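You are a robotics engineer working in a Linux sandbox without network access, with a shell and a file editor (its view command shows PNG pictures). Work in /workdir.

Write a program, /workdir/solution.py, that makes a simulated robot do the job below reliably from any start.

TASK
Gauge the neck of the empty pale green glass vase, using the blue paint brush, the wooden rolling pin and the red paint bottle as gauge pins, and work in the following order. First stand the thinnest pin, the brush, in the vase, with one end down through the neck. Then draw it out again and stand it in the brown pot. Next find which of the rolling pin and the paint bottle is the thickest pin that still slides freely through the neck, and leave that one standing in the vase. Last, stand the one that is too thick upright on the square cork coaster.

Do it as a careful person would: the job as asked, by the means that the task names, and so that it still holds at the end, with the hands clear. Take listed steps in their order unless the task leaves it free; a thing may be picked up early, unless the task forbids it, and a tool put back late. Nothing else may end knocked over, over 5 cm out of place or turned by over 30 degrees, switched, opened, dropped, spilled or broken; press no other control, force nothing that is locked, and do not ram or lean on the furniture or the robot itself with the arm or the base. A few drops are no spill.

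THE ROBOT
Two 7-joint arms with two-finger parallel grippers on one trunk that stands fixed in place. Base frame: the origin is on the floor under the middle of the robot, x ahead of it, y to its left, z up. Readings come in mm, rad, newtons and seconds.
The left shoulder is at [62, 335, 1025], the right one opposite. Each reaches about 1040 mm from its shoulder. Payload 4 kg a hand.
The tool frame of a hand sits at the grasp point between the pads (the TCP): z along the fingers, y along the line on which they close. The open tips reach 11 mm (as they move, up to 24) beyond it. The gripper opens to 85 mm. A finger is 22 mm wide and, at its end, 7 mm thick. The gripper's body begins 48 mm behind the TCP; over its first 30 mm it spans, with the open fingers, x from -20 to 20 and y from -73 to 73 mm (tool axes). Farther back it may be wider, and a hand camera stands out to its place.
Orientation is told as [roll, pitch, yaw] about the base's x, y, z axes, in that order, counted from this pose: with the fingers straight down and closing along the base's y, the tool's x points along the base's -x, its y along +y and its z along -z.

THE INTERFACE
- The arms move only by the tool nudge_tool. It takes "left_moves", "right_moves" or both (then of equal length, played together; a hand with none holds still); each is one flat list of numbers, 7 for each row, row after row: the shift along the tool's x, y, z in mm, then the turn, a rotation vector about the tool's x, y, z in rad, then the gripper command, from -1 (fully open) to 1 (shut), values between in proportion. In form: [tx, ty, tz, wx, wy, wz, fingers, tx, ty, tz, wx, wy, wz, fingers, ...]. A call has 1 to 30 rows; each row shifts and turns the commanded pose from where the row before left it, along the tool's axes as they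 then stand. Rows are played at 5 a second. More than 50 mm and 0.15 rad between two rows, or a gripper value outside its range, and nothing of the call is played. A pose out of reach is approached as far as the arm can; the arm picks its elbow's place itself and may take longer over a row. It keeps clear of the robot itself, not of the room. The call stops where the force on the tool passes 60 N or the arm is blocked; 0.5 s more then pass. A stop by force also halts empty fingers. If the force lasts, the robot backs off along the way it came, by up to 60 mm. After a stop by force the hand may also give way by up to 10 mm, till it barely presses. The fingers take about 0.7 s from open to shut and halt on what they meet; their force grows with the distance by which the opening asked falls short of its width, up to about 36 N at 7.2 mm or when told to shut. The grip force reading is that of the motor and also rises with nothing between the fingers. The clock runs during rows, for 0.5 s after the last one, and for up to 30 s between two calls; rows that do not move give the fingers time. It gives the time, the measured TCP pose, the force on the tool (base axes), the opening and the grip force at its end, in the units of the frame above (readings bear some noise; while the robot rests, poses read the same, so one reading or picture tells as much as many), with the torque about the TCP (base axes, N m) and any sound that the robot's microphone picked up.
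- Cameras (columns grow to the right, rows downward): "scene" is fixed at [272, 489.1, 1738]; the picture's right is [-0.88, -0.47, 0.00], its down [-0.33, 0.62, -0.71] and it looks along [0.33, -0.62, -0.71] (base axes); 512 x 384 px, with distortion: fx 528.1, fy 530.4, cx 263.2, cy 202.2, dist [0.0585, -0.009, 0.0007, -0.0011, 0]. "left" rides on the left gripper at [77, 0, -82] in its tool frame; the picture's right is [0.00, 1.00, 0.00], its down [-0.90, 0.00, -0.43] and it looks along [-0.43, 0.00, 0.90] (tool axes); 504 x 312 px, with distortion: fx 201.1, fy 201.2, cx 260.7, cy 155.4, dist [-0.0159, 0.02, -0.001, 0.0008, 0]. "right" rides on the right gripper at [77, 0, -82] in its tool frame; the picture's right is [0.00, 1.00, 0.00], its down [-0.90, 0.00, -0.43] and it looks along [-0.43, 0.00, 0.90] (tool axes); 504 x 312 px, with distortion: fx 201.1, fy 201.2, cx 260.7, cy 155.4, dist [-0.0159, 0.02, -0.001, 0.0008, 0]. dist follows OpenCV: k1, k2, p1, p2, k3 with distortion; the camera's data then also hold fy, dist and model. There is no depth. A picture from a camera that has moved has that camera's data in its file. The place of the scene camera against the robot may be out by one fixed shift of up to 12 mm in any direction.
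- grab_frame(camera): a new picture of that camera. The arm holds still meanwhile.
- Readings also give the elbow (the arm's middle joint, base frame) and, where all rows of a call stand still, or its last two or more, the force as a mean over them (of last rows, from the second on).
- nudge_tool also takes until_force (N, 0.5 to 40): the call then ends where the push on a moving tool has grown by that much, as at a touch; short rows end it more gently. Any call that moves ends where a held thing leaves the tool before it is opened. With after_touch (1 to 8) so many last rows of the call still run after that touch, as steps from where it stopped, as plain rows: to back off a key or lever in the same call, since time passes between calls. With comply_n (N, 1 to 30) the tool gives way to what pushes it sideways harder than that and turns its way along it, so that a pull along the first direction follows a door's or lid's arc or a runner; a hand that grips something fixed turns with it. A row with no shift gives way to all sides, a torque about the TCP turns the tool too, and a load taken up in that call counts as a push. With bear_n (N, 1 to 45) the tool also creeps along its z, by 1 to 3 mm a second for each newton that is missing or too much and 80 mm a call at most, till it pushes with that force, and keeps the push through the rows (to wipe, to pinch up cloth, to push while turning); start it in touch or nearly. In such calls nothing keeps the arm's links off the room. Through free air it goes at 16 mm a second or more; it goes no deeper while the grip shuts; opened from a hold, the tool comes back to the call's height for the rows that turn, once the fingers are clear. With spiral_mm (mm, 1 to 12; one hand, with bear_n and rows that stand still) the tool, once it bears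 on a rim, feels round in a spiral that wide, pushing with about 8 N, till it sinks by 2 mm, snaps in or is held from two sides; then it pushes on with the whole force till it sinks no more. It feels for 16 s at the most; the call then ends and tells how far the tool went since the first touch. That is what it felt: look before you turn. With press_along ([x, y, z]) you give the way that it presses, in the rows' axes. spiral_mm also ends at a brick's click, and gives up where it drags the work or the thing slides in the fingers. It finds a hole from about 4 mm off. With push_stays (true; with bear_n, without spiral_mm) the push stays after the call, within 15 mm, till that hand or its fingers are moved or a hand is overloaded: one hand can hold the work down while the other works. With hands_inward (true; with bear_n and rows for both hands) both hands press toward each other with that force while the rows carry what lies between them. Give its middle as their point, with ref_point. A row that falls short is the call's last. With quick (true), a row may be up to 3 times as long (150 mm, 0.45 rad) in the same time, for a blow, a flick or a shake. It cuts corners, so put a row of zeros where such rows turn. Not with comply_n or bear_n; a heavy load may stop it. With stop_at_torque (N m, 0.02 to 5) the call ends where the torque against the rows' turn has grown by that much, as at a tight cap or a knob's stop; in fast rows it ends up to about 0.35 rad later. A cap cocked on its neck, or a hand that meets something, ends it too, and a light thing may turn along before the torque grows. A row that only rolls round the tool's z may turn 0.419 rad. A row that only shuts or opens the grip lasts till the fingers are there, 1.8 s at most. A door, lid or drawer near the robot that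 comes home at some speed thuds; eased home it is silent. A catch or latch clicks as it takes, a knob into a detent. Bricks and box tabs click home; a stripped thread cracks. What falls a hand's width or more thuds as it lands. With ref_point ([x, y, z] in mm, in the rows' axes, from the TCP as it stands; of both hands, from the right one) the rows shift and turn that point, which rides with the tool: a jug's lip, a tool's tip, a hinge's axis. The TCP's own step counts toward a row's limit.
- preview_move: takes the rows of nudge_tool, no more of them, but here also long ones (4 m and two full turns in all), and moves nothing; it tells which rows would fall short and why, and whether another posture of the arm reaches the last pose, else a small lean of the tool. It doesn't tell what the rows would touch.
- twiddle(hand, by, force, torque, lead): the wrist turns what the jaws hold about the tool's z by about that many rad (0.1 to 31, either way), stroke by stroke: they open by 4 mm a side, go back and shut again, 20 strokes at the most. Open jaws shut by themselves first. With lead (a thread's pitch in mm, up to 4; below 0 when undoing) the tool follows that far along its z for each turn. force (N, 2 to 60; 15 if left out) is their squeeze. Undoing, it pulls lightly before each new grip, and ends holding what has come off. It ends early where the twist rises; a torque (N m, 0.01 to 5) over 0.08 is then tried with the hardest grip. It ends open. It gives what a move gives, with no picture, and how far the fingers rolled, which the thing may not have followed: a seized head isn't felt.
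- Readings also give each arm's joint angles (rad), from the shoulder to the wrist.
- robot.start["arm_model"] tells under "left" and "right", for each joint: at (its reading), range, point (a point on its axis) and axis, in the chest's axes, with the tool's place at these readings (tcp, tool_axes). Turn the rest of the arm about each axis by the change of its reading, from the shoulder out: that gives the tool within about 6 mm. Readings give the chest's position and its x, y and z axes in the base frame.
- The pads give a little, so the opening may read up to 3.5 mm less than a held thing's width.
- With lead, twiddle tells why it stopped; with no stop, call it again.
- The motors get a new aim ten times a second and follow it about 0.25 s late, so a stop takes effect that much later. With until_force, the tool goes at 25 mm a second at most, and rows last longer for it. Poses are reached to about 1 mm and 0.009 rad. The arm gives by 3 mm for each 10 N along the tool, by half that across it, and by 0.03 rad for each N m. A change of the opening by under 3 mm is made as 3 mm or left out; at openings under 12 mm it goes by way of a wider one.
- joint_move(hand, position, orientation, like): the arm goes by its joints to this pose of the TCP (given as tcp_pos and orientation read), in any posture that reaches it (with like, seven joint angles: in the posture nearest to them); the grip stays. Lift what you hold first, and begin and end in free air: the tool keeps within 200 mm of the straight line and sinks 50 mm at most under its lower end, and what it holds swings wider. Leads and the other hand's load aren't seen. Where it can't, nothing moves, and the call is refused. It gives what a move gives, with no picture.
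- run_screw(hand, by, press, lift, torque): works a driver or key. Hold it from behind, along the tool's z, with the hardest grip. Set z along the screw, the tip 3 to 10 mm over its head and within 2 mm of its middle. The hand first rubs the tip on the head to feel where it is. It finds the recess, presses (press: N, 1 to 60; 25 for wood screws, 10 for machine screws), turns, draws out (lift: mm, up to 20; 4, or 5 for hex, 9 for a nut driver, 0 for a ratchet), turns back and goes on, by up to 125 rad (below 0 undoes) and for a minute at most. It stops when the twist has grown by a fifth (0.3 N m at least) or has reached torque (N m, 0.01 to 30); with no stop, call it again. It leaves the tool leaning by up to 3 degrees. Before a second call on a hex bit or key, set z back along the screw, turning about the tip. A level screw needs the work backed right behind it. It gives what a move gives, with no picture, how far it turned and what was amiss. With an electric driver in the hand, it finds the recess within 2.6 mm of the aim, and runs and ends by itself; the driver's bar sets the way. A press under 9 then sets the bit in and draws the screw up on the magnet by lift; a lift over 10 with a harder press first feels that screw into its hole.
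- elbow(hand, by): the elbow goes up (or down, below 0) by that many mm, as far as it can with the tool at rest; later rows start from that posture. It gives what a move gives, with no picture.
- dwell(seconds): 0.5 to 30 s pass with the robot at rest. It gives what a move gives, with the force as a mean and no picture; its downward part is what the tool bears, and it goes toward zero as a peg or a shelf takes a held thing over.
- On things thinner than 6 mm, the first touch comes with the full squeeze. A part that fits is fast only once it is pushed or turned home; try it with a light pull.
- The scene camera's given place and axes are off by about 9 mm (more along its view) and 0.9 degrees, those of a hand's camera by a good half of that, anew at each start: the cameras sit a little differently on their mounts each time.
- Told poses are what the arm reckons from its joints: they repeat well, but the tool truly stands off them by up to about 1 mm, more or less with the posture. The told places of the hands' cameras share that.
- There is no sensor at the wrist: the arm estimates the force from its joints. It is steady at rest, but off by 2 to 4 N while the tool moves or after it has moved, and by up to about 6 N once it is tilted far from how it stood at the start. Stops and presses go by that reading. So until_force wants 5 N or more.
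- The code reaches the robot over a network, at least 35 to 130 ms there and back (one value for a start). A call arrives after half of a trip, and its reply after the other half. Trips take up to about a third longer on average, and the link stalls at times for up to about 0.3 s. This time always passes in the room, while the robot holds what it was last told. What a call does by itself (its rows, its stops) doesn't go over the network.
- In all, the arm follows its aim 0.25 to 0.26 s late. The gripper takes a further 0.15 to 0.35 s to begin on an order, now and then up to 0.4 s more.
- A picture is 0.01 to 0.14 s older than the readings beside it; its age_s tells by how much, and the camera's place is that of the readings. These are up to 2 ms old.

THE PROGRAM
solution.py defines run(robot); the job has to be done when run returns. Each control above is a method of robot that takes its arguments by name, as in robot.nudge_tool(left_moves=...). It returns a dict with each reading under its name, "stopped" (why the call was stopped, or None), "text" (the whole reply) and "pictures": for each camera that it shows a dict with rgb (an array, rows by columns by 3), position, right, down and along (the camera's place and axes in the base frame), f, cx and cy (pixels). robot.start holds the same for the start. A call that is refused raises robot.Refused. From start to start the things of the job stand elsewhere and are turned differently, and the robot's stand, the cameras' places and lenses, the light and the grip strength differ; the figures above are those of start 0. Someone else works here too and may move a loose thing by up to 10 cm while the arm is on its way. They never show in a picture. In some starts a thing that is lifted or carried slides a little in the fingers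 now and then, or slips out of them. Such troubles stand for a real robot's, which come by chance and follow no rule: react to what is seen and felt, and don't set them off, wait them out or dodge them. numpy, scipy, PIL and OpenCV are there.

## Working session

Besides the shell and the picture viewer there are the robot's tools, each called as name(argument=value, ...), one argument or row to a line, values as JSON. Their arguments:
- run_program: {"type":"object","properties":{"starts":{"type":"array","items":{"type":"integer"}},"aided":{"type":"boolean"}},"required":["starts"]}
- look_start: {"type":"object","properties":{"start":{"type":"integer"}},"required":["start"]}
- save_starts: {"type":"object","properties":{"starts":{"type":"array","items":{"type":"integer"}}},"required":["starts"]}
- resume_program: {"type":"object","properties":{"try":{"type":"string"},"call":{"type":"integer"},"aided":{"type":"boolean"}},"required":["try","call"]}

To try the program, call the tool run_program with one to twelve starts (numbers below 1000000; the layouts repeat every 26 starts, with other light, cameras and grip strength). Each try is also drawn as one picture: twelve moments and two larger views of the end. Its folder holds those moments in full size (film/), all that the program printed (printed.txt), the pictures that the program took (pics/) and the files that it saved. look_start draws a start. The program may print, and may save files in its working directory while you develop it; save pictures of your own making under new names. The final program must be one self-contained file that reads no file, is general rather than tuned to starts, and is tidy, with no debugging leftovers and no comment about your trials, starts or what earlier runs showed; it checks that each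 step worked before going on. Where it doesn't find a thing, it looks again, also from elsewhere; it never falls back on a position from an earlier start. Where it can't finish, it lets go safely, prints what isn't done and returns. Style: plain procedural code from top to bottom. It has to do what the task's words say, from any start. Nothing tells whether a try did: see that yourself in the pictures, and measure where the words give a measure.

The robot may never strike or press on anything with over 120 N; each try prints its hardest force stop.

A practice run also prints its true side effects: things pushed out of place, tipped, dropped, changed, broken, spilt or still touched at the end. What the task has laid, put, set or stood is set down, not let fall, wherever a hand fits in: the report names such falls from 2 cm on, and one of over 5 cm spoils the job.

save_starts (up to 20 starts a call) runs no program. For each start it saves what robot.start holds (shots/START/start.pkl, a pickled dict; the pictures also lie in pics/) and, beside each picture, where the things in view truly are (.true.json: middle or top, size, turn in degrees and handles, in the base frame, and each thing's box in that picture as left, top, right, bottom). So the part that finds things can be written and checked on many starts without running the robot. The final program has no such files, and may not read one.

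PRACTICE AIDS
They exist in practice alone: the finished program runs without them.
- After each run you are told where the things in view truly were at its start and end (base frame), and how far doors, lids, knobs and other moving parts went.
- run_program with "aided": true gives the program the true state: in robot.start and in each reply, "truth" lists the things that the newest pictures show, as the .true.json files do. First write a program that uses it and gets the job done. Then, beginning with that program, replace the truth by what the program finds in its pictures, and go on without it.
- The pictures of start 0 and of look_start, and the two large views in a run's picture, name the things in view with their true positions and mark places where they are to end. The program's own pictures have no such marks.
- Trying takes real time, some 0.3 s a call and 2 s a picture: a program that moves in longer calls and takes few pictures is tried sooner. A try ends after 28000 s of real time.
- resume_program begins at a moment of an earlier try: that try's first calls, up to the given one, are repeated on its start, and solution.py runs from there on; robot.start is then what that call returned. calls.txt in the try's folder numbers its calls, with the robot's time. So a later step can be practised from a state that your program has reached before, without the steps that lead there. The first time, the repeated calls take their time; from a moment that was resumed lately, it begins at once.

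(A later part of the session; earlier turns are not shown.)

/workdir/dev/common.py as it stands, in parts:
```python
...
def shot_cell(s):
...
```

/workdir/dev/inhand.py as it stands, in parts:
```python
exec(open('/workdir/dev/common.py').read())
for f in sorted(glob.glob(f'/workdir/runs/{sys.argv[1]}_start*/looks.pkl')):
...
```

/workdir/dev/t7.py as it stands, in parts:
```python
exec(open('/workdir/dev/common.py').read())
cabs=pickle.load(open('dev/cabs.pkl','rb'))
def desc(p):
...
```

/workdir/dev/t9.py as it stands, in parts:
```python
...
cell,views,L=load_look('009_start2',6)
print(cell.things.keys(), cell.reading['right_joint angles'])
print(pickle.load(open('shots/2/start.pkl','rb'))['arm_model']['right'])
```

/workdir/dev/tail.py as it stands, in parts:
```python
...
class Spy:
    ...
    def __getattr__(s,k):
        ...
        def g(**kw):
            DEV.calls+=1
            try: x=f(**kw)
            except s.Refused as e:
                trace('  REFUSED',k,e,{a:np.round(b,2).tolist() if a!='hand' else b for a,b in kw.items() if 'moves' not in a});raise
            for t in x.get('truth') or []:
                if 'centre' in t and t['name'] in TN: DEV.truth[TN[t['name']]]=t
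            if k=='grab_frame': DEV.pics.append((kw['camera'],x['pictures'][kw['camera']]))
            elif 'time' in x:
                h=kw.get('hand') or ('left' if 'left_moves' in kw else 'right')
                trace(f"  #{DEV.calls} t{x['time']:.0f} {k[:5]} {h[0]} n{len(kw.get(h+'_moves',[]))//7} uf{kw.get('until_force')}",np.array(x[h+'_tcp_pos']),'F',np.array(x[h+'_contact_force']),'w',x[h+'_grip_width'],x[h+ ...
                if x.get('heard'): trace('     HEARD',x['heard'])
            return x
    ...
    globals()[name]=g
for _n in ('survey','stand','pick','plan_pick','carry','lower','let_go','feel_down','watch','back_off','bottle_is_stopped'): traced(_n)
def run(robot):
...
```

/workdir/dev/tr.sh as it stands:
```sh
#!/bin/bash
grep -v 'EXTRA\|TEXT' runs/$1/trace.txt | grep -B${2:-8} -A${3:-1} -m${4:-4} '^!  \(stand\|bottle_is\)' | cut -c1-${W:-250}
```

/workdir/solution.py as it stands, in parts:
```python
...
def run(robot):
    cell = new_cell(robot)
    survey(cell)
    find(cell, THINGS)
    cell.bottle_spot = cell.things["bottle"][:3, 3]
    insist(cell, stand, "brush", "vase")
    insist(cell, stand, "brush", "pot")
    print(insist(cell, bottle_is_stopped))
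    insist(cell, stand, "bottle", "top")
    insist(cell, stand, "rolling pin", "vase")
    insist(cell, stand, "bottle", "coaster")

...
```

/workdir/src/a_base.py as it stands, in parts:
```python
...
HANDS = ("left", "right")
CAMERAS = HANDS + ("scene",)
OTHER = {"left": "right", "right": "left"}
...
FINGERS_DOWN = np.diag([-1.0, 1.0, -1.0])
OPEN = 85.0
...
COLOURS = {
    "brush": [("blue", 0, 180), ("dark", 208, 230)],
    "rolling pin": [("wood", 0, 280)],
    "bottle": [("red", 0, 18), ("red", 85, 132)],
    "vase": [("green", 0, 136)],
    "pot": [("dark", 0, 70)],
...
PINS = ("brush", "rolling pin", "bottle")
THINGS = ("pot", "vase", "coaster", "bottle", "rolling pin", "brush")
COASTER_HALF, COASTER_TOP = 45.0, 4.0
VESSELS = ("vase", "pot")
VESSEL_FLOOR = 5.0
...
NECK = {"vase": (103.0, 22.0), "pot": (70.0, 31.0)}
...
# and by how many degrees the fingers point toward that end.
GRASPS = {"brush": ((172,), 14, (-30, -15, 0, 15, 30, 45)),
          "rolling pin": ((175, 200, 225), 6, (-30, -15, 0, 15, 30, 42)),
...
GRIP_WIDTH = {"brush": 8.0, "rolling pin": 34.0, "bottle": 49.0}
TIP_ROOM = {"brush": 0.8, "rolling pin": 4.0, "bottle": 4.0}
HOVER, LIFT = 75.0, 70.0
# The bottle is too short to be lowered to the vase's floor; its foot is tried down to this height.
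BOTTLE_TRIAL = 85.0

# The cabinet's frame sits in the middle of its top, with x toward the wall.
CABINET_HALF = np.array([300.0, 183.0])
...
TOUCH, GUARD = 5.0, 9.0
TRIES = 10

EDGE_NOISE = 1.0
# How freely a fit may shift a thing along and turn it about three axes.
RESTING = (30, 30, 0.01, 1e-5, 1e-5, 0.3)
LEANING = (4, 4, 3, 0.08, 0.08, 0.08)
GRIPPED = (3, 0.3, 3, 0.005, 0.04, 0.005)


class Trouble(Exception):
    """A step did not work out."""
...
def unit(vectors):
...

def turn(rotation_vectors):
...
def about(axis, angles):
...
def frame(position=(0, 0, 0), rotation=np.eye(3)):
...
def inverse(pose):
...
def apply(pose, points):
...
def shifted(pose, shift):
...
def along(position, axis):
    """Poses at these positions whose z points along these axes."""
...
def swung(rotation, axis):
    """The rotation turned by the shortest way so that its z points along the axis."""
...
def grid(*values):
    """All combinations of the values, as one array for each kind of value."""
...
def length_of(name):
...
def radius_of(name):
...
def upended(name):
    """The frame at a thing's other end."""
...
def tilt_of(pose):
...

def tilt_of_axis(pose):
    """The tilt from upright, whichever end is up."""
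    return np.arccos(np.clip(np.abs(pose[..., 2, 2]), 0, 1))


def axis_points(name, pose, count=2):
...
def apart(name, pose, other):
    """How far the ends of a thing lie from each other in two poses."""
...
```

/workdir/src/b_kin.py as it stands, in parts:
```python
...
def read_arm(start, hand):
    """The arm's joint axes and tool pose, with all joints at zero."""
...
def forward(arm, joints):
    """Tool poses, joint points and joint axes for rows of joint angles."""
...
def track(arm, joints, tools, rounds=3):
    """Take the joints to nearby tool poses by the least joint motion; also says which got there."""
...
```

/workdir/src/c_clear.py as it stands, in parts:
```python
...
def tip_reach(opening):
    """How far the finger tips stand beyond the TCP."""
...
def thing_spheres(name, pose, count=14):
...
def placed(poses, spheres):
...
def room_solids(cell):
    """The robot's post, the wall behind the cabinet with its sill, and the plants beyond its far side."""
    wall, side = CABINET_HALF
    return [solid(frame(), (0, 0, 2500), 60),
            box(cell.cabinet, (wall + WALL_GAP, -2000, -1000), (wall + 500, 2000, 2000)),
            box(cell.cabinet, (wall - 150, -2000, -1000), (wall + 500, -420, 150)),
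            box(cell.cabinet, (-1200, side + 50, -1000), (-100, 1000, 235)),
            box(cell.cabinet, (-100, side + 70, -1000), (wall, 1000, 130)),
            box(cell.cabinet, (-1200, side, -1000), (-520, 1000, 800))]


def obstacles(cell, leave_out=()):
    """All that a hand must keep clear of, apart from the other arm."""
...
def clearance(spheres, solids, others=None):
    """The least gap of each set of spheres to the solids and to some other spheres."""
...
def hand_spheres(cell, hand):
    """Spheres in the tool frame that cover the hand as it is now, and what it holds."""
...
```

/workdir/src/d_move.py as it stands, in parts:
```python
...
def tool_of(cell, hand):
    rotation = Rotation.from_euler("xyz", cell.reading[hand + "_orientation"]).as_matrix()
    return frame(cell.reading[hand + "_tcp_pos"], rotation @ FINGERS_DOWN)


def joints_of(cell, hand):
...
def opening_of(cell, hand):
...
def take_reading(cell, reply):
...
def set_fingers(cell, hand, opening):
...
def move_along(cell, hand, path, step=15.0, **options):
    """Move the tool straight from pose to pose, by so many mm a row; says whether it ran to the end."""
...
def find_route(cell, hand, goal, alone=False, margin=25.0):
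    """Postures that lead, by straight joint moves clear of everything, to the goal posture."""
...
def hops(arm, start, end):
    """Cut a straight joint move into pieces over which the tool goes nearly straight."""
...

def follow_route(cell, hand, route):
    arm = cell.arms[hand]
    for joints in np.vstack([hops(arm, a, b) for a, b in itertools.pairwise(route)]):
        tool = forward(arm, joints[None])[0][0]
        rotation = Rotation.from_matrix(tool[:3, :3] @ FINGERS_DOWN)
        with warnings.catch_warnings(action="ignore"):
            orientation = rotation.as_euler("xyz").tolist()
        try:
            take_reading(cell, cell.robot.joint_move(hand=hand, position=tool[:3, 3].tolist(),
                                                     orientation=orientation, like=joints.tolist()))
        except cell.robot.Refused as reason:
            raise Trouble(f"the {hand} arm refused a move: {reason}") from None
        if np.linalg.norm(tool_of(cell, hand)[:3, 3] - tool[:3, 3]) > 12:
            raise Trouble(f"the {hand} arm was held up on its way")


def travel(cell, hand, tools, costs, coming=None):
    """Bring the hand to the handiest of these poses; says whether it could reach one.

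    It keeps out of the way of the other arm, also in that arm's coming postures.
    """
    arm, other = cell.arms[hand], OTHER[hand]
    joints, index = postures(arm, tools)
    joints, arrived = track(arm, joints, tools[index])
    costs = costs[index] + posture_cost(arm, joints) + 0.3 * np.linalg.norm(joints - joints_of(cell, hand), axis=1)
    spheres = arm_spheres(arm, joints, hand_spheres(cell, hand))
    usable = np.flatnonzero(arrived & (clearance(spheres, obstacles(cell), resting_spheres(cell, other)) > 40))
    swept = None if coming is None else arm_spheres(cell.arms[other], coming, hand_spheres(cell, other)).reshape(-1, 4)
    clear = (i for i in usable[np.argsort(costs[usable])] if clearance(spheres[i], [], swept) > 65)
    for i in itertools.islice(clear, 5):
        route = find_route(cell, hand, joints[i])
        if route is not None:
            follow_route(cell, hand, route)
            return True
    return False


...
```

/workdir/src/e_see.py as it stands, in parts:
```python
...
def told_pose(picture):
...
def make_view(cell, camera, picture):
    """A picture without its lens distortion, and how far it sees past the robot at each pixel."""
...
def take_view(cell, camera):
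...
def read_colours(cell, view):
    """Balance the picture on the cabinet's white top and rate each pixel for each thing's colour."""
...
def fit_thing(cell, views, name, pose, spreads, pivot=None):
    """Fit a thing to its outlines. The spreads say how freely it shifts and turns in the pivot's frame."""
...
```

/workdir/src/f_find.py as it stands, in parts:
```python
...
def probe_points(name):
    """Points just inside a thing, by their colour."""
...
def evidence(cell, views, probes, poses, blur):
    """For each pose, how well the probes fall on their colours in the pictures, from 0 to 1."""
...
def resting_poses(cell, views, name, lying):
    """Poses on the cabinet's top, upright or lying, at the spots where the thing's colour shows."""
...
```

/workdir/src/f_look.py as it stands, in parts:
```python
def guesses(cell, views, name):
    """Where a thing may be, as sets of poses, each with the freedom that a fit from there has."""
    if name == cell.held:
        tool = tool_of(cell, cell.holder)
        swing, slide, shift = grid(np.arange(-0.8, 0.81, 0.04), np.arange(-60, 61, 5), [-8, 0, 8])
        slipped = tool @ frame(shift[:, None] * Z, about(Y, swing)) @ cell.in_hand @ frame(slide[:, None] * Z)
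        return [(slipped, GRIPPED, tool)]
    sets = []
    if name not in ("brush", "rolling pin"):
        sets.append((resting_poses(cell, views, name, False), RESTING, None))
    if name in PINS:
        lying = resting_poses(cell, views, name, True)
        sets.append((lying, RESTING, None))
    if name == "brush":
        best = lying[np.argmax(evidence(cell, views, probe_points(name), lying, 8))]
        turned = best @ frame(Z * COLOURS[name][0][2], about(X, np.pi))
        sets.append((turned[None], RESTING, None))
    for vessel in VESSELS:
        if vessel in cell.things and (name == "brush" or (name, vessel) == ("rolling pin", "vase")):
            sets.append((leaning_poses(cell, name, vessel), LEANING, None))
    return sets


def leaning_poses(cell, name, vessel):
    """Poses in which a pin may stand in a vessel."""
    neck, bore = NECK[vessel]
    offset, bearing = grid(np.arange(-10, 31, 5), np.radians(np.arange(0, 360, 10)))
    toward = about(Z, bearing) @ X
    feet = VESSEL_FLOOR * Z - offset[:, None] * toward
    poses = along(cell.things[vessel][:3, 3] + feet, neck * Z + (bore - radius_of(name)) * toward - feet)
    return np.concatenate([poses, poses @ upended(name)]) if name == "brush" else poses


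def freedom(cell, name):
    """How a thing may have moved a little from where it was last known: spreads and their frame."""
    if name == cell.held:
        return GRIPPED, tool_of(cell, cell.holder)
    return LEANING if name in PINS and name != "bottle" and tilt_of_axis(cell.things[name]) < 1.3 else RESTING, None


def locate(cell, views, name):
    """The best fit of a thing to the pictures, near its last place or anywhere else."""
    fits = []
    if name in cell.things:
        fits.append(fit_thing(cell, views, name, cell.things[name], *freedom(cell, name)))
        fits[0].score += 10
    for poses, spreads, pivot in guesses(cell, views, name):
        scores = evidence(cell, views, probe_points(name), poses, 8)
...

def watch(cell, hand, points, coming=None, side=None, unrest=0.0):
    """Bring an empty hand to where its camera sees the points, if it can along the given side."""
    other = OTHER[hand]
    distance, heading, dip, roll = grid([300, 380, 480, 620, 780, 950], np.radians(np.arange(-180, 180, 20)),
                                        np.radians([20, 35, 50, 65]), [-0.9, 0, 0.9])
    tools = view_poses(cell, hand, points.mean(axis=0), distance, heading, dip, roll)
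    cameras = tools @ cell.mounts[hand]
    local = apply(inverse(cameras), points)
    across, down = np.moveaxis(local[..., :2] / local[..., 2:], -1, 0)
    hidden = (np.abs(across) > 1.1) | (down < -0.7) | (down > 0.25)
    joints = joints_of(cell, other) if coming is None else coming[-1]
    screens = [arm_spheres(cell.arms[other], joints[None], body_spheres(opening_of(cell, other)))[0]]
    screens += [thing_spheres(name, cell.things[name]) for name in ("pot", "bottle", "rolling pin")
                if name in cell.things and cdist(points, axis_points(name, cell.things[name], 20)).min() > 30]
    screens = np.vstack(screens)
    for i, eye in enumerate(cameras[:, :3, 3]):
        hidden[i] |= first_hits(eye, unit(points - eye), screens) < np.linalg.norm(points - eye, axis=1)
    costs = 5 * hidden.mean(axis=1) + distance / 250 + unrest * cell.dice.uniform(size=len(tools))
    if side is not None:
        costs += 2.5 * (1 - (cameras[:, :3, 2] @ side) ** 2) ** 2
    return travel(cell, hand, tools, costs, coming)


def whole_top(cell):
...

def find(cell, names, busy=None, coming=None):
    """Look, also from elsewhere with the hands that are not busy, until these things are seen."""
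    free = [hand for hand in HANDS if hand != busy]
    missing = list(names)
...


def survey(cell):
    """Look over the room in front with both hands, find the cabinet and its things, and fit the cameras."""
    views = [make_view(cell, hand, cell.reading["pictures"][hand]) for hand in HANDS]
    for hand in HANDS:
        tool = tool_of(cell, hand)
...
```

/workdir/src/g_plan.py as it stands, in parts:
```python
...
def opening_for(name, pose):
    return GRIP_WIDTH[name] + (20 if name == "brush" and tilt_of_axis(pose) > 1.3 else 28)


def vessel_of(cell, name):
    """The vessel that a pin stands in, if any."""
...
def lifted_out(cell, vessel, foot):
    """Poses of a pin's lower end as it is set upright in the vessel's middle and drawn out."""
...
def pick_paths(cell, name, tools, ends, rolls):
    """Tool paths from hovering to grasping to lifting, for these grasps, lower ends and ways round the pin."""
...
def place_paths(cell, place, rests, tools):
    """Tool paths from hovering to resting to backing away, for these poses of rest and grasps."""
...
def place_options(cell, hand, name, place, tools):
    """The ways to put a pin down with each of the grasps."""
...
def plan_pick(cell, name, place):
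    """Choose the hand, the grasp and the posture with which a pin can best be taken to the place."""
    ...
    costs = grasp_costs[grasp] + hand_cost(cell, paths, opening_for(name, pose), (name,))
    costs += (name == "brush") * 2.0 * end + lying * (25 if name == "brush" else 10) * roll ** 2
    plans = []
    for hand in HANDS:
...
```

```bash
cd /workdir; cp -r src dev/src_009; python - <<'E'
import re
def sub(f,a,b,n=1):
    s=open(f).read(); assert s.count(a)>=1,(f,a); open(f,'w').write(s.replace(a,b) if n==0 else s.replace(a,b,n))
A='src/a_base.py'
sub(A,'''HOVER, LIFT = 75.0, 70.0
# The bottle is too short to be lowered to the vase's floor; its foot is tried down to this height.
BOTTLE_TRIAL = 85.0
''','''# How far a hand stays back from a grasp for its first and its second look, and how high it lifts.
HOVER, NEAR, LIFT = 75.0, 42.0, 70.0
# The bottle is too short to be lowered to the vase's floor; its foot is tried down to this height.
BOTTLE_TRIAL = 85.0
GOALS = {"brush": "pot", "rolling pin": "vase", "bottle": "coaster"}
''')
sub(A,'''TRIES = 10

EDGE_NOISE = 1.0
''','''TRIES = 8

# The scatter of edges in pixels, and the most doubt in mm with which a thing counts as clearly seen.
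EDGE_NOISE, SHARP = 1.0, 2.5
''')
sub(A,'''GRIPPED = (3, 0.3, 3, 0.005, 0.04, 0.005)
''','''GRIPPED = (3, 0.3, 3, 0.005, 0.04, 0.005)
FIRM = (1.2, 1.2, 1.2, 0.008, 0.008, 0.008)
''')
sub('src/c_clear.py','(wall + 500, -420, 150)','(wall + 500, -420, 250)')
D='src/d_move.py'
s=open(D).read()
i=s.index('def follow_route');j=s.index('def travel')
s=s[:i]+'''def hop(cell, hand, joints):
    """Go straight to a posture; where the arm sees no way in one move, go in shorter ones."""
    tool, start = forward(cell.arms[hand], joints[None])[0][0], joints_of(cell, hand)
    with warnings.catch_warnings(action="ignore"):
        orientation = Rotation.from_matrix(tool[:3, :3] @ FINGERS_DOWN).as_euler("xyz")
    try:
        take_reading(cell, cell.robot.joint_move(hand=hand, position=tool[:3, 3].tolist(),
                                                 orientation=orientation.tolist(), like=joints.tolist()))
    except cell.robot.Refused:
        if np.abs(joints - start).max() < 0.25:
            move_along(cell, hand, [tool], 5.0, until_force=GUARD + 4)
        else:
            hop(cell, hand, (start + joints) / 2)
            if np.abs(joints - joints_of(cell, hand)).max() < 0.8 * np.abs(joints - start).max():
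                hop(cell, hand, joints)
    if np.linalg.norm(tool_of(cell, hand)[:3, 3] - tool[:3, 3]) > 12:
        raise Trouble(f"the {hand} arm was held up on its way")


def follow_route(cell, hand, route):
    for start, end in itertools.pairwise(route):
        for joints in hops(cell.arms[hand], start, end):
            hop(cell, hand, joints)


'''+s[j:]
open(D,'w').write(s)

L='src/f_look.py'
s=open(L).read()
i=s.index('    sets = []');j=s.index('def watch')
s=s[:i]+'''    sets = []
    if name != "brush":
        sets.append((resting_poses(cell, views, name, False), RESTING, None))
    if name in PINS:
        lying = resting_poses(cell, views, name, True)
        sets.append((lying, RESTING, None))
        sets += [(leaning_poses(cell, name, vessel), LEANING, None) for vessel in VESSELS if vessel in cell.things]
    if name == "brush":
        best = lying[np.argmax(evidence(cell, views, probe_points(name), lying, 8))]
        turned = best @ frame(Z * COLOURS[name][0][2], about(X, np.pi))
        sets.append((turned[None], RESTING, None))
    return sets


def leaning_poses(cell, name, vessel):
    """Poses in which a pin may stand in a vessel, or sit in its mouth."""
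    base, (neck, bore) = cell.things[vessel][:3, 3], NECK[vessel]
    play = bore - radius_of(name)
    if play < 0:
        return frame(base + np.linspace(neck, length_of(vessel), 8)[:, None] * Z)
    offset, bearing = grid(np.linspace(-0.3, 1, 8) * (play + 4), np.radians(np.arange(0, 360, 10)))
    toward = about(Z, bearing) @ X
    feet = VESSEL_FLOOR * Z - offset[:, None] * toward
    poses = along(base + feet, neck * Z + play * toward - feet)
    return np.concatenate([poses, poses @ upended(name)]) if name == "brush" else poses


def freedom(cell, name):
    """How a thing may have moved a little from where it was last known: spreads and their frame."""
    if name == cell.held:
        return GRIPPED, tool_of(cell, cell.holder)
    return LEANING if name in PINS and name != "bottle" and not is_lying(cell.things[name]) else RESTING, None


def locate(cell, views, name):
    """The best fit of a thing to the pictures: at its last place, unless they clearly show it elsewhere."""
    fits = []
    for poses, spreads, pivot in guesses(cell, views, name):
        scores = evidence(cell, views, probe_points(name), poses, 8)
        if scores.max() > 0.4:
            fits.append(fit_thing(cell, views, name, poses[np.argmax(scores)], spreads, pivot))
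    if name not in cell.things:
        return max(fits, key=lambda fit: fit.score, default=None)
    spreads, pivot = freedom(cell, name)
    fits.append(fit_thing(cell, views, name, cell.things[name], spreads, pivot))
    kept = fit_thing(cell, views, name, cell.things[name], np.minimum(spreads, FIRM), pivot)
    kept.doubt = fits[-1].doubt
    rivals = [fit for fit in fits if fit.score > max(kept.score, 0) + 10 and fit.support > 0.45
              and (fit.doubt < SHARP or kept.score < -5)]
    return max(rivals, key=lambda fit: fit.score, default=kept)


def look(cell):
    """Take a picture with each camera and bring all places up to date; gives the doubt of each thing seen."""
    views = [read_colours(cell, take_view(cell, camera)) for camera in CAMERAS]
    doubts = {}
    for name in THINGS:
        fit = locate(cell, views, name)
        if fit and fit.support > 0.4:
            cell.things[name], doubts[name] = fit.pose, fit.doubt
            if name == cell.held:
                cell.in_hand = inverse(tool_of(cell, cell.holder)) @ fit.pose
    return doubts


'''+s[j:]
i=s.index('def find(');j=s.index('def survey')
s=s[:i]+'''def find(cell, names, busy=None, coming=None, most_doubt=SHARP):
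    """Look, also from elsewhere with the hands that are not busy, until these things are seen."""
    free = [hand for hand in HANDS if hand != busy]
    missing = [name for name in names if name in THINGS]
    for attempt in range(6):
        doubts = look(cell)
        missing = [name for name in missing if doubts.get(name, np.inf) > most_doubt + attempt]
        if not missing:
            return
        known = missing[0] in cell.things and (attempt < 2 or missing[0] == cell.held or missing[0] in doubts)
        points = axis_points(missing[0], cell.things[missing[0]], 8) if known else whole_top(cell)
        watch(cell, free[attempt % len(free)], points, coming, unrest=2.0 * attempt)
    raise Trouble(f"the {missing[0]} was not found")


'''+s[j:]
s=s.rstrip('\n')+'''
    find(cell, THINGS)
    cell.bottle_spot = cell.things["bottle"][:3, 3]
'''
s=s.replace('''    views = [make_view(cell, hand, cell.reading["pictures"][hand]) for hand in HANDS]
''','''    cell.cabinet, cell.things, cell.corrections = None, {}, {camera: frame() for camera in CAMERAS}
    views = [take_view(cell, hand) for hand in HANDS]
''')
open(L,'w').write(s)
sub(A,'''def tilt_of_axis(pose):
    """The tilt from upright, whichever end is up."""
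    return np.arccos(np.clip(np.abs(pose[..., 2, 2]), 0, 1))
''','''def is_lying(pose):
    return abs(pose[2, 2]) < 0.27
''')
G='src/g_plan.py'
sub(G,'tilt_of_axis(pose) > 1.3','is_lying(pose)',0)
sub(G,'''    costs += (name == "brush") * 2.0 * end + lying * (25 if name == "brush" else 10) * roll ** 2
''','''    costs += lying * 10 * roll ** 2
    if name == "brush":
        # The pads get well round the thin handle only where both finger tips lie flat on the top.
        costs += 2.0 * end + lying * (60 * roll ** 2 + 14 * np.abs(tools[grasp, 2, 2]))
''')
E
cat > src/h_handle.py <<'E'
# ---------------------------------------------------------------- handling

def approach(cell, hand, chain, points, side):
    """Bring the hand to the first of these postures, with the other hand out of its way and watching.

    Says whether there was a way.
    """
    route = find_route(cell, hand, chain[0], alone=True)
    if route is None:
        return False
    coming = np.vstack([np.linspace(a, b, 10) for a, b in itertools.pairwise(route)] + [chain[::-1]])
    if not watch(cell, OTHER[hand], points, coming, side):
        return False
    follow_route(cell, hand, route)
    return True


def feel_down(cell, hand, depth):
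    """Lower the hand slowly, by so much at most; says whether it met something."""
    move_along(cell, hand, [shifted(tool_of(cell, hand), -depth * Z)], 0.8, until_force=TOUCH)
    return bool(cell.reading["stopped"])


def check_unmoved(cell, before):
    """Raise where a thing is no longer where the plan had it."""
    for name, pose in before.items():
        if name != cell.held and apart(name, pose, cell.things[name]) > 12:
            raise Trouble(f"the {name} has moved")


def adjusted_grasp(cell, name, plan, planned_at):
    """The plan's grasp, carried over to where the pin is seen now."""
    pose = cell.things[name]
    if pose[:3, 2] @ planned_at[:3, 2] < 0:
        pose = pose @ upended(name)
    cell.things[name] = frame(pose[:3, 3], swung(planned_at[:3, :3], pose[:3, 2]))
    return pick_paths(cell, name, plan.tool[None], plan.end[None], np.array([plan.roll]))[0, 2]


def reach_round(cell, name, plan):
    """Take the hovering hand in until the pin is between its fingers, looking on the way."""
    hand, before = plan.hand, dict(cell.things)
    opening = opening_for(name, before[name])
    feels_top = name == "brush" and is_lying(before[name])
    set_fingers(cell, hand, opening)
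    for stops in ((HOVER, NEAR), (NEAR, 6 * feels_top)):
        find(cell, [name], hand, plan.chain[::-1])
        check_unmoved(cell, before)
        grasp = adjusted_grasp(cell, name, plan, before[name])
        if not move_along(cell, hand, [grasp @ frame(-back * Z) for back in stops], 5.0, until_force=GUARD):
            raise Trouble(f"the hand met something on its way to the {name}")
    if feels_top and feel_down(cell, hand, 16):
        rise = tip_reach(GRIP_WIDTH[name]) - tip_reach(opening) + TIP_ROOM[name]
        move_along(cell, hand, [shifted(tool_of(cell, hand), rise * Z)])
    look(cell)
    check_unmoved(cell, {name: before[name]})


def between_pads(in_hand):
    """A pin's pose in the tool frame once the pads have centred it."""
    axis = unit(in_hand[:3, 2] * [1, 0, 1])
    nearest = -in_hand[:3, 3] @ in_hand[:3, 2]
    middle = (in_hand[:3, 3] + nearest * in_hand[:3, 2]) * [1, 0, 1]
    return frame(middle - nearest * axis, swung(in_hand[:3, :3], axis))


def held_foot(cell):
    """The held pin's lower end in the tool frame, with x toward where the fingers point."""
    ends = [cell.in_hand] if cell.held == "bottle" else [cell.in_hand, cell.in_hand @ upended(cell.held)]
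    foot = max(ends, key=lambda end: np.linalg.norm(end[:3, 3]))
    ahead = unit(Z - foot[2, 2] * foot[:3, 2])
    return frame(foot[:3, 3], np.column_stack([ahead, np.cross(foot[:3, 2], ahead), foot[:3, 2]]))


def lift(cell):
    """Lift the held pin clear, through the neck if it is in a vessel; says whether it came free."""
    tool, foot, vessel = tool_of(cell, cell.holder), held_foot(cell), vessel_of(cell, cell.held)
    path = lifted_out(cell, vessel, tool @ foot) @ inverse(foot) if vessel else [shifted(tool, LIFT * Z)]
    return move_along(cell, cell.holder, path, 5.0, until_force=GUARD + 4)


def pick(cell, name, place):
    """Take up a pin in a grasp that suits the place where it is to go."""
    pose = cell.things[name]
    for plan in plan_pick(cell, name, place) or plan_pick(cell, name, "top"):
        side = None if is_lying(pose) else forward(cell.arms[plan.hand], plan.chain[2:3])[0][0, :3, 1]
        if approach(cell, plan.hand, plan.chain, axis_points(name, pose, 8), side):
            break
    else:
        raise Trouble(f"the {name} cannot be reached")
    reach_round(cell, name, plan)
    set_fingers(cell, plan.hand, 0.0)
    if not -5 < opening_of(cell, plan.hand) - GRIP_WIDTH[name] < 4:
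        raise Trouble(f"the fingers did not close on the {name}")
    cell.held, cell.holder = name, plan.hand
    cell.in_hand = between_pads(inverse(tool_of(cell, plan.hand)) @ cell.things[name])
    if not lift(cell):
        raise Trouble(f"the {name} did not come free")


def carry(cell, place):
    """Bring the held pin over the place; gives the postures down from there and the pose of rest, if it can."""
    name, hand = cell.held, cell.holder
    options = place_options(cell, hand, name, place, inverse(held_foot(cell))[None])
    costs = options.costs + 0.25 * np.linalg.norm(options.chains[:, 0] - joints_of(cell, hand), axis=1)
    for best in np.argsort(costs + cell.mishaps * 0.3 * cell.dice.uniform(size=len(costs)))[:8]:
        chain, rest = options.chains[best], options.rests[best]
        hover = forward(cell.arms[hand], chain[:1])[0][0]
        points = np.vstack([axis_points(name, hover @ cell.in_hand, 6), apply(rest, np.outer([0, 40, 80], Z))])
        if approach(cell, hand, chain, points, hover[:3, 1]):
            return SimpleNamespace(place=place, chain=chain, rest=rest, before=dict(cell.things))
    return None


def way_down(cell, target):
    """The pose of rest and the tool's path there, for how the pin is held and where the place is seen now."""
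    place, rest = target.place, target.rest
    if place != "top":
        rest = shifted(rest, cell.things[place][:3, 3] - target.before[place][:3, 3])
    return rest, place_paths(cell, place, rest[None], inverse(held_foot(cell))[None])[0]


def line_up(cell, target):
    """Bring the held pin, by sight, to just over the rim or the spot where it is to go."""
    name, hand = cell.held, cell.holder
    sunk, lowest = 0, 22 if target.place in VESSELS else LIFT - 22
    for _ in range(6):
        find(cell, [name, target.place], hand, target.chain[::-1])
        check_unmoved(cell, target.before)
        hover = way_down(cell, target)[1][0]
        off = apart(name, shifted(hover, -sunk * Z) @ cell.in_hand, cell.things[name])
        if off > 60:
            break
        settled = sunk and off < 4
        sunk = lowest if off < 10 else 0
        if not move_along(cell, hand, [shifted(hover, -sunk * Z)], 5.0, until_force=GUARD):
            raise Trouble(f"the {name} met something over the {target.place}")
        if settled:
            return
    raise Trouble(f"the {name} has shifted in the fingers")


def lower(cell, target):
    """Lower the held pin to its pose of rest; gives how far above that it was stopped, or None if it met nothing."""
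    name, hand, place = cell.held, cell.holder, target.place
    line_up(cell, target)
    rest, path = way_down(cell, target)
    if name == "brush" and place in VESSELS:
        stopped = not move_along(cell, hand, path[1:-2], 4.0, until_force=GUARD)
    elif (name, place) == ("bottle", "vase"):
        stopped = feel_down(cell, hand, (tool_of(cell, hand) - path[-3])[2, 3])
    else:
        stopped = not move_along(cell, hand, [shifted(path[-3], 8 * Z)], 3.0, until_force=GUARD)
        stopped = stopped or feel_down(cell, hand, 22)
    look(cell)
    check_unmoved(cell, {other: pose for other, pose in target.before.items() if other == place})
    return (tool_of(cell, hand) @ held_foot(cell) - rest)[2, 3] if stopped else None


def let_go(cell, target):
    """Open the fingers round the pin where it rests, and take them away."""
    name, hand = cell.held, cell.holder
    cell.things[name] = way_down(cell, target)[0] @ inverse(held_foot(cell)) @ cell.in_hand
    cell.held = None
    set_fingers(cell, hand, GRIP_WIDTH[name] + 28)
    if not move_along(cell, hand, [tool_of(cell, hand) @ frame(-HOVER * Z)], 5.0, until_force=GUARD):
        raise Trouble(f"the hand met something as it left the {name}")
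    set_fingers(cell, hand, OPEN)


def back_off(cell, hand):
    """Take a hand out from among the things after a mishap."""
    if cell.held and cell.holder == hand:
        if clearance(thing_spheres(cell.held, cell.things[cell.held]), obstacles(cell)) < 12:
            lift(cell)
        return
    if cell.asked[hand] == 0:
        set_fingers(cell, hand, min(opening_of(cell, hand) + 26, OPEN))
    tool = tool_of(cell, hand)
    if clearance(placed(tool, hand_spheres(cell, hand)), obstacles(cell)) < 25:
        move_along(cell, hand, [tool @ frame(-HOVER * Z)], 5.0, until_force=GUARD)
    if cell.asked[hand] < OPEN:
        set_fingers(cell, hand, OPEN)
E
cat > src/i_job.py <<'E'
# ---------------------------------------------------------------- the job

def stands_at(cell, name, place):
    """Whether a pin was last seen at the place, free of the fingers."""
    pose = cell.things[name]
    if cell.held == name:
        return False
    if place in VESSELS:
        return vessel_of(cell, name) == place
    on_top = axis_points(name, pose)[:, 2].min() < cell.cabinet[2, 3] + 30 and not vessel_of(cell, name)
    if place == "top":
        return on_top and (name != "bottle" or tilt_of(pose) < 0.2)
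    offset = (inverse(cell.things[place]) @ pose)[:2, 3]
    return on_top and tilt_of(pose) < 0.2 and np.abs(offset).max() < COASTER_HALF - radius_of(name)


def bring(cell, name, place):
    """Take the pin, unless it is held already, and carry it over the place."""
    if cell.held != name:
        pick(cell, name, place)
    target = carry(cell, place)
    if target is None:
        if place != "top":
            stand(cell, name, "top")
        raise Trouble(f"the {name} could not be carried to the {place} as it was held")
    return target


def stand(cell, name, place):
    """Stand a pin at the place, and see that it stands there."""
    if cell.held != name:
        find(cell, [name, place])
        if stands_at(cell, name, place):
            return
    target = bring(cell, name, place)
    short = lower(cell, target)
    if short is None and (name != "brush" or place == "top"):
        raise Trouble(f"the {name} found no footing at the {place}")
    if short is not None and short > 15:
        raise Trouble(f"the {name} was stopped on its way down to the {place}")
    let_go(cell, target)
    find(cell, [name])
    if not stands_at(cell, name, place):
        raise Trouble(f"the {name} does not stand at the {place}")


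def try_bottle(cell):
    """Try the thicker pin first: lower the bottle's foot gently into the vase until the neck stops it."""
    if cell.held != "bottle":
        find(cell, ["bottle", "vase"])
        if stands_at(cell, "bottle", "top"):
            cell.bottle_spot = cell.things["bottle"][:3, 3]
    short = lower(cell, bring(cell, "bottle", "vase"))
    if short is None:
        raise Trouble("the neck did not stop the bottle, so no pin is too thick")
    if BOTTLE_TRIAL + short > length_of("vase") - 3:
        raise Trouble("the bottle was stopped before it entered the vase's mouth")
    print(f"The bottle is too thick: the neck stops it {length_of('vase') - BOTTLE_TRIAL - short:.0f} mm down.")
    lift(cell)


def withdraw(cell):
    for hand in HANDS:
        watch(cell, hand, whole_top(cell))


def check_result(cell):
    """With the hands clear, see that all three pins stand where they belong; put right any that doesn't."""
    if cell.held:
        stand(cell, cell.held, GOALS[cell.held])
    withdraw(cell)
    find(cell, THINGS, most_doubt=10)
    for name, place in GOALS.items():
        if not stands_at(cell, name, place):
            stand(cell, name, place)
            raise Trouble(f"the {name} had to be put right")


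def insist(cell, step, *arguments):
    """Try a step again after each mishap; says whether it worked in the end."""
    for mishaps in range(TRIES):
        cell.mishaps = mishaps
        try:
            for hand in HANDS if mishaps else ():
                back_off(cell, hand)
            step(cell, *arguments)
            return True
        except Trouble as trouble:
            print(f"Mishap: {trouble}.")
    return False


def give_up(cell):
    """Put down what is held, on a free spot or else straight below, and take the hands away."""
    if cell.held and not insist(cell, stand, cell.held, "top") and cell.held:
        cell.held = None
        tool = tool_of(cell, cell.holder)
        move_along(cell, cell.holder, [shifted(tool, (cell.cabinet - tool)[2, 3] * Z)], 2.0, until_force=TOUCH)
    for hand in HANDS:
        back_off(cell, hand)
    if cell.cabinet is not None:
        insist(cell, withdraw)


def new_cell(robot):
    """What is known about the robot and the room."""
    cell = SimpleNamespace(robot=robot, reading=robot.start, dice=np.random.default_rng(0), mishaps=0,
                           arms={hand: read_arm(robot.start, hand) for hand in HANDS},
                           asked={hand: OPEN for hand in HANDS}, whites={}, corrections={},
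                           cabinet=None, things={}, held=None, holder=None, in_hand=None, bottle_spot=None)
    cell.mounts = {hand: inverse(tool_of(cell, hand)) @ told_pose(robot.start["pictures"][hand]) for hand in HANDS}
    return cell


def run(robot):
    cell = new_cell(robot)
    steps = [("find the things", survey),
             ("stand the brush in the vase", stand, "brush", "vase"),
             ("draw the brush out and stand it in the pot", stand, "brush", "pot"),
             ("try the bottle in the neck", try_bottle),
             ("put the bottle aside", stand, "bottle", "top"),
             ("slide the rolling pin through the neck and leave it in the vase", stand, "rolling pin", "vase"),
             ("stand the bottle on the coaster", stand, "bottle", "coaster"),
             ("check the result with the hands clear", check_result)]
    for number, (words, *step) in enumerate(steps):
        if not insist(cell, *step):
            give_up(cell)
            print("Not done: " + "; ".join(step[0] for step in steps[number:]) + ".")
            return
        print(f"Done: {words}.")
E
python - <<'E'
s=open('/workdir/dev/tail.py').read()
s=s.replace("('survey','stand','pick','plan_pick','carry','lower','let_go','feel_down','watch','back_off','bottle_is_stopped')","('survey','stand','pick','plan_pick','carry','lower','let_go','feel_down','watch','back_off','try_bottle','check_result','give_up','line_up')")
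open('/workdir/dev/tail.py','w').write(s)
E
sed -i 's/bottle_is/try_b\\|check_r/' dev/tr.sh; cat dev/tr.sh; ./build.sh dev/tail.py; python dev/t7.py $(seq 0 24)
```

```text
#!/bin/bash
grep -v 'EXTRA\|TEXT' runs/$1/trace.txt | grep -B${2:-8} -A${3:-1} -m${4:-4} '^!  \(stand\|try_b\|check_r\)' | cut -c1-${W:-250}
0 2s r c2.0 h172 dip-0 dn e0 r0 | r c1.1 h179 dip30 up e0 r345 | r c1.1 h98 dip30 dn e0 r90 | r c1.3 h178 dip30 dn e0 r0 | r c0.8 h98 dip15 dn e0 r90
1 3s r c2.2 h172 dip-0 dn e0 r0 | r c1.5 h176 dip15 up e0 r345 | r c0.8 h98 dip15 up e0 r165 | r c1.3 h177 dip15 dn e0 r0 | r c0.7 h98 dip15 up e0 r150
2 3s r c1.4 h172 dip-0 dn e0 r0 | l c1.0 h176 dip15 up e0 r315 | r c0.9 h98 dip-0 up e0 r210 | l c1.8 h203 dip30 dn e0 r0 | r c0.7 h98 dip15 up e0 r210
3 2s r c3.2 h172 dip-0 dn e1 r0 | r c3.1 h172 dip-0 up e1 r345 | r c0.9 h98 dip-0 up e0 r150 | r c2.4 h178 dip30 up e1 r12 | r c0.8 h98 dip-0 up e0 r120
4 3s r c1.3 h172 dip-0 dn e0 r0 | r c1.7 h176 dip15 up e0 r0 | l c1.0 h98 dip15 up e0 r150 | l c3.0 h178 dip30 dn e0 r-12 | r c0.8 h98 dip15 up e0 r135
5 3s l c3.3 h172 dip-0 up e1 r0 | r c3.4 h172 dip-0 up e1 r45 | r c0.7 h98 dip15 up e0 r135 | r c1.3 h177 dip15 dn e0 r6 | r c2.6 h98 dip-0 up e0 r135
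6 2s r c4.5 h172 dip-0 up e1 r0 | l c3.0 h176 dip15 dn e1 r30 | l c1.2 h98 dip30 up e0 r285 | r c3.7 h227 dip15 dn e1 r12 | r c1.3 h98 dip42 dn e0 r330
7 3s r c2.8 h172 dip-0 up e0 r-6 | r c1.5 h172 dip-0 up e0 r0 | l c0.9 h98 dip-0 up e0 r15 | r c1.6 h178 dip30 dn e1 r0 | r c0.7 h98 dip15 up e0 r345
8 2s l c7.7 h168 dip-15 up e1 r0 | l c3.3 h176 dip15 dn e1 r0 | r c0.8 h98 dip-0 up e0 r90 | r c2.2 h178 dip30 dn e0 r6 | r c0.9 h98 dip-0 up e0 r90
9 2s l c3.4 h172 dip-0 dn e0 r-6 | r c1.0 h172 dip-0 up e0 r45 | l c0.8 h98 dip15 up e0 r225 | r c1.2 h177 dip15 dn e1 r0 | r c0.9 h98 dip15 up e0 r210
10 3s r c1.2 h172 dip-0 dn e0 r0 | r c1.0 h176 dip15 up e0 r75 | l c0.8 h98 dip15 up e0 r240 | r c1.3 h177 dip15 dn e0 r0 | r c0.9 h98 dip15 dn e0 r195
11 3s r c2.9 h172 dip-0 dn e0 r6 | r c1.0 h176 dip15 up e0 r345 | r c0.9 h98 dip-0 up e0 r135 | r c1.2 h177 dip15 dn e1 r0 | r c0.8 h98 dip15 up e0 r105
12 3s r c3.3 h172 dip-0 dn e1 r0 | r c3.2 h172 dip-0 up e1 r75 | l c0.8 h98 dip15 up e0 r165 | r c1.4 h177 dip15 dn e1 r6 | r c0.7 h98 dip15 dn e0 r135
13 2s l c4.6 h172 dip-0 up e1 r6 | l c3.4 h176 dip15 up e1 r270 | r c0.9 h98 dip15 up e0 r330 | r c1.5 h178 dip30 dn e1 r0 | r c0.8 h98 dip-0 up e0 r315
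14 3s r c1.1 h172 dip-0 dn e0 r0 | r c1.3 h176 dip15 up e0 r345 | r c0.8 h98 dip15 up e0 r285 | r c1.4 h178 dip30 dn e1 r0 | r c0.7 h98 dip15 up e0 r285
15 2s l c2.7 h172 dip-0 dn e0 r-6 | l c1.8 h176 dip15 up e0 r285 | r c1.1 h98 dip30 up e0 r255 | r c1.2 h177 dip15 dn e0 r0 | r c1.1 h98 dip42 dn e0 r255
16 3s r c1.6 h172 dip-0 up e0 r0 | r c1.8 h179 dip30 up e0 r345 | r c1.0 h98 dip30 dn e0 r60 | r c1.2 h177 dip15 dn e1 r0 | r c0.9 h98 dip30 dn e0 r45
17 2s r c3.1 h172 dip-0 dn e0 r0 | r c1.3 h176 dip15 up e0 r0 | r c0.8 h98 dip15 up e0 r150 | r c1.8 h177 dip15 dn e1 r12 | l c0.7 h98 dip-0 up e0 r180
18 3s l c3.0 h172 dip-0 up e0 r-6 | l c1.9 h176 dip15 dn e0 r0 | r c0.8 h98 dip15 up e0 r90 | r c1.6 h177 dip15 up e1 r0 | r c0.9 h98 dip-0 up e0 r120
19 2s l c1.1 h172 dip-0 dn e0 r0 | r c1.0 h176 dip15 up e0 r45 | l c0.7 h98 dip15 up e0 r120 | l c1.3 h178 dip30 dn e0 r0 | r c0.6 h98 dip15 dn e0 r75
20 3s l c1.1 h172 dip-0 dn e0 r0 | r c1.5 h172 dip-0 up e0 r30 | l c0.7 h98 dip15 up e0 r30 | l c2.6 h228 dip30 up e1 r12 | r c0.7 h98 dip15 dn e0 r345
21 3s l c3.2 h172 dip-0 up e0 r0 | r c1.6 h172 dip-0 up e0 r45 | r c1.0 h98 dip30 up e0 r120 | l c1.1 h178 dip30 up e0 r0 | r c0.7 h98 dip15 up e0 r120
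22 3s l c1.1 h172 dip-0 dn e0 r0 | r c1.0 h172 dip-0 up e0 r45 | l c0.9 h98 dip15 up e0 r210 | r c1.0 h177 dip15 up e0 r-6 | r c0.7 h98 dip15 dn e0 r180
23 3s l c2.2 h172 dip-0 dn e0 r-6 | l c1.9 h176 dip15 dn e0 r0 | r c1.0 h98 dip-0 up e0 r270 | l c1.3 h178 dip30 up e0 r6 | r c0.9 h98 dip-0 up e0 r270
24 3s l c3.4 h172 dip-0 dn e1 r0 | l c3.9 h176 dip15 up e1 r285 | r c0.8 h98 dip15 up e0 r225 | r c1.3 h178 dip30 up e1 r-6 | r c1.1 h98 dip15 up e0 r225
```

```bash
cd /workdir; sed -i 's/"brush": ((172,), 14, (-30, -15, 0, 15, 30, 45))/"brush": ((172,), 14, (-30, -15, -7, 0, 7, 15, 30, 45))/' src/a_base.py; cat > dev/kinsim.py <<'E'
# kinematic dry run of the planner: no vision, no physics
exec(open('/workdir/dev/common.py').read())
cabs=pickle.load(open('dev/cabs.pkl','rb'))
class Fake:
    class Refused(Exception): pass
    def __init__(s,cell): s.c=cell;s.log=[];s.minmin=1e3
    def put(s,h,q):
        T=forward(s.c.arms[h],q[None])[0][0];r=dict(s.c.reading,stopped=None)
        with warnings.catch_warnings(action='ignore'): r[h+'_orientation']=Rotation.from_matrix(T[:3,:3]@FINGERS_DOWN).as_euler('xyz')
        r[h+'_tcp_pos']=T[:3,3];r[h+'_joint angles']=q;return r
    def joint_move(s,hand,position,orientation,like):
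        c=s.c;Q=np.linspace(joints_of(c,hand),like,12)
        if c.held and c.holder==hand: s.log+=list(axis_points(c.held,forward(c.arms[hand],Q)[0]@c.in_hand,3)[:,1])
        return s.put(hand,np.array(like))
    def nudge_tool(s,until_force=None,**kw):
        (k,rows),=kw.items();h=k[:-6];c=s.c;T=tool_of(c,h);q=joints_of(c,h)
        for r in np.reshape(rows,(-1,7)):
            T=T@frame(r[:3],turn(r[3:6]));q=track(c.arms[h],q[None],T[None])[0][0]
        out=s.put(h,q);w=c.asked[h]
        out[h+'_grip_width']=w if w>0 else GRIP_WIDTH[c.want];return out
def look(cell): return {n:0.5 for n in THINGS}
def feel_down(cell,hand,depth):
    d=6 if not cell.held else 8 if depth==22 else 22
    move_along(cell,hand,[shifted(tool_of(cell,hand),-d*Z)]);return True
_pick,_carry=pick,carry
def pick(cell,name,place): cell.want=name;_pick(cell,name,place)
def carry(cell,place):
    cell.robot.log=[];r=_carry(cell,place);P=np.array(cell.robot.log)
    if len(P):
        L=apply(inverse(cell.cabinet),P);ins=(CABINET_HALF-np.abs(L[:,:2])).min(1)
        cell.out.append(f"{cell.held[:3]}>{place[:3]} up{L[:,2].max()-max(L[0,2],L[-1,2]):.0f} in{ins.min():.0f}({min(ins[0],ins[-1]):.0f}) len{np.linalg.norm(np.diff(P,axis=0),axis=1).sum():.0f}")
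    return r
def perturb(c,rng):
    for _ in range(200):
        n=rng.choice(THINGS);p=c.things[n];mid=axis_points(n,p,3)[1]
        d=rng.uniform(40,100)*about(Z,rng.uniform(0,6.3))@X
        q=frame(mid+d,about(Z,rng.uniform(-.55,.55)))@frame(-mid)@p
        S=thing_spheres(n,q) if n!='coaster' else np.array([[*q[:3,3],55]])
        if clearance(S,obstacles(c,('cabinet',n)))>12 and (np.abs(apply(inverse(c.cabinet),S[:,:3])[:,:2])+S[:,3:]<CABINET_HALF-5).all():
            c.things[n]=q;return n
if __name__=='__main__':
  for s in map(int,sys.argv[1:]):
    c=shot_cell(s%26);c.cabinet=cabs[s%26];c.robot=Fake(c);c.out=[];t=time.time();c.reading['stopped']=None
    moved=perturb(c,np.random.default_rng(s)) if s>=26 else ''
    c.bottle_spot=c.things['bottle'][:3,3]
    print=lambda *a: c.out.append(a[0]) if 'Mis' in a[0] else None
    for h in HANDS:
        tool=tool_of(c,h);move_along(c,h,[shifted(tool,(1200-tool[2,3])*Z)])
    ok=all(insist(c,*st) for st in [(withdraw,),(stand,'brush','vase'),(stand,'brush','pot'),(try_bottle,),(stand,'bottle','top'),(stand,'rolling pin','vase'),(stand,'bottle','coaster'),(check_result,)])
    del print
    print(s,moved,'OK' if ok else 'FAIL','%.0fs'%(time.time()-t),' | '.join(c.out),flush=True)
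E
export OMP_NUM_THREADS=1 OPENBLAS_NUM_THREADS=1; (python dev/kinsim.py $(seq 0 2 24) > /tmp/k0 2>&1 &  python dev/kinsim.py $(seq 1 2 23) > /tmp/k1 2>&1; wait); sort -n /tmp/k0 /tmp/k1 | cut -c1-330
```

```text
0  OK 9s bru>vas up54 in92(92) len427 | bru>pot up4 in31(31) len246 | bot>vas up0 in32(32) len502 | bot>top up0 in80(80) len456 | rol>vas up99 in92(92) len660 | bot>coa up0 in52(52) len151
1  OK 7s bru>vas up78 in38(78) len509 | bru>pot up15 in78(78) len197 | bot>vas up0 in78(78) len501 | bot>top up0 in78(78) len513 | rol>vas up58 in68(78) len481 | bot>coa up0 in80(80) len156
2  OK 7s bru>vas up10 in69(84) len349 | bru>pot up0 in47(47) len245 | bot>vas up25 in84(84) len415 | bot>top up0 in84(84) len398 | rol>vas up10 in27(27) len369 | bot>coa up0 in110(110) len127
3  OK 6s bru>vas up20 in17(17) len532 | bru>pot up0 in52(52) len232 | bot>vas up36 in45(63) len471 | bot>top up0 in37(63) len442 | rol>vas up54 in63(63) len402 | bot>coa up0 in74(74) len196
4  OK 8s bru>vas up27 in124(145) len395 | bru>pot up3 in102(102) len199 | bot>vas up85 in60(60) len491 | bot>top up0 in60(60) len492 | rol>vas up105 in26(26) len473 | bot>coa up2 in60(60) len175
5  OK 7s bru>vas up0 in120(151) len328 | bru>pot up0 in63(63) len184 | bot>vas up0 in112(112) len301 | bot>top up0 in112(112) len302 | rol>vas up71 in62(157) len513 | bot>coa up0 in43(43) len255
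6  OK 11s bru>vas up94 in37(37) len528 | bru>pot up6 in37(37) len285 | bot>vas up0 in37(37) len425 | bot>top up0 in37(37) len445 | rol>vas up164 in1(37) len716 | bot>coa up0 in45(45) len110
7  OK 7s bru>vas up0 in64(64) len433 | bru>pot up2 in64(64) len187 | bot>vas up0 in64(64) len418 | bot>top up0 in64(64) len416 | rol>vas up102 in57(64) len559 | bot>coa up0 in71(71) len164
8  OK 6s bru>vas up39 in42(68) len385 | bru>pot up0 in68(68) len200 | bot>vas up0 in64(68) len504 | bot>top up0 in68(68) len488 | rol>vas up1 in33(68) len408 | bot>coa up0 in55(55) len156
9  OK 7s bru>vas up15 in89(90) len329 | bru>pot up0 in45(49) len243 | bot>vas up0 in58(58) len380 | bot>top up0 in70(70) len398 | rol>vas up0 in115(115) len339 | bot>coa up5 in59(59) len241
10  OK 9s bru>vas up42 in69(69) len479 | bru>pot up22 in49(49) len304 | bot>vas up6 in69(69) len429 | bot>top up0 in69(69) len427 | rol>vas up7 in69(69) len347 | bot>coa up0 in44(44) len247
11  OK 8s bru>vas up0 in90(90) len390 | bru>pot up0 in41(41) len252 | bot>vas up0 in85(90) len445 | bot>top up0 in87(90) len448 | rol>vas up5 in73(90) len374 | bot>coa up0 in49(49) len117
12  OK 8s bru>vas up0 in42(42) len439 | bru>pot up0 in42(42) len210 | bot>vas up1 in40(42) len490 | bot>top up0 in42(42) len462 | rol>vas up29 in42(42) len410 | bot>coa up0 in95(95) len141
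13  OK 7s bru>vas up147 in111(111) len538 | bru>pot up5 in33(33) len192 | bot>vas up1 in53(53) len364 | bot>top up0 in71(71) len331 | rol>vas up0 in111(111) len361 | bot>coa up6 in68(68) len161
14  OK 8s bru>vas up4 in53(53) len396 | bru>pot up13 in78(78) len203 | bot>vas up0 in78(83) len331 | bot>top up0 in79(83) len328 | rol>vas up23 in115(116) len332 | bot>coa up0 in49(49) len155
15  OK 8s bru>vas up158 in85(85) len585 | bru>pot up10 in47(47) len189 | bot>vas up0 in53(53) len491 | bot>top up0 in80(80) len462 | rol>vas up138 in85(85) len790 | bot>coa up8 in80(80) len169
16  OK 7s bru>vas up1 in76(76) len366 | bru>pot up5 in76(76) len164 | bot>vas up52 in76(76) len504 | bot>top up13 in76(76) len482 | rol>vas up80 in76(76) len547 | bot>coa up0 in68(68) len223
17  OK 7s bru>vas up3 in34(34) len410 | bru>pot up0 in34(34) len279 | bot>vas up70 in34(34) len552 | bot>top up16 in34(34) len532 | rol>vas up3 in34(34) len411 | bot>coa up0 in37(37) len137
18  OK 7s bru>vas up33 in85(85) len425 | bru>pot up3 in85(85) len146 | bot>vas up25 in77(77) len433 | bot>top up0 in70(70) len411 | rol>vas up26 in85(85) len496 | bot>coa up0 in70(70) len196
19  OK 8s bru>vas up0 in38(39) len434 | bru>pot up17 in39(39) len281 | bot>vas up22 in39(39) len404 | bot>top up0 in39(39) len399 | rol>vas up5 in39(39) len379 | bot>coa up3 in39(39) len125
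20  OK 13s bru>vas up9 in59(59) len363 | bru>pot up0 in59(59) len191 | bot>vas up0 in59(59) len345 | bot>top up0 in59(59) len345 | rol>vas up99 in59(59) len514 | bot>coa up0 in111(111) len119
21  OK 13s bru>vas up94 in90(90) len439 | bru>pot up30 in53(87) len217 | bot>vas up0 in45(45) len508 | bot>top up0 in80(80) len479 | rol>vas up0 in90(90) len407 | bot>coa up0 in72(73) len124
22  OK 8s bru>vas up0 in88(88) len359 | bru>pot up7 in63(63) len252 | bot>vas up0 in59(59) len498 | bot>top up0 in70(70) len476 | rol>vas up6 in92(92) len437 | bot>coa up0 in70(70) len213
23  OK 13s bru>vas up24 in61(72) len371 | bru>pot up12 in72(72) len203 | bot>vas up31 in40(40) len567 | bot>top up30 in70(70) len517 | rol>vas up163 in72(72) len632 | bot>coa up0 in54(54) len243
24  OK 8s bru>vas up9 in83(83) len392 | bru>pot up12 in83(83) len157 | bot>vas up44 in45(45) len548 | bot>top up0 in45(45) len542 | rol>vas up61 in83(83) len551 | bot>coa up0 in40(45) len478
```

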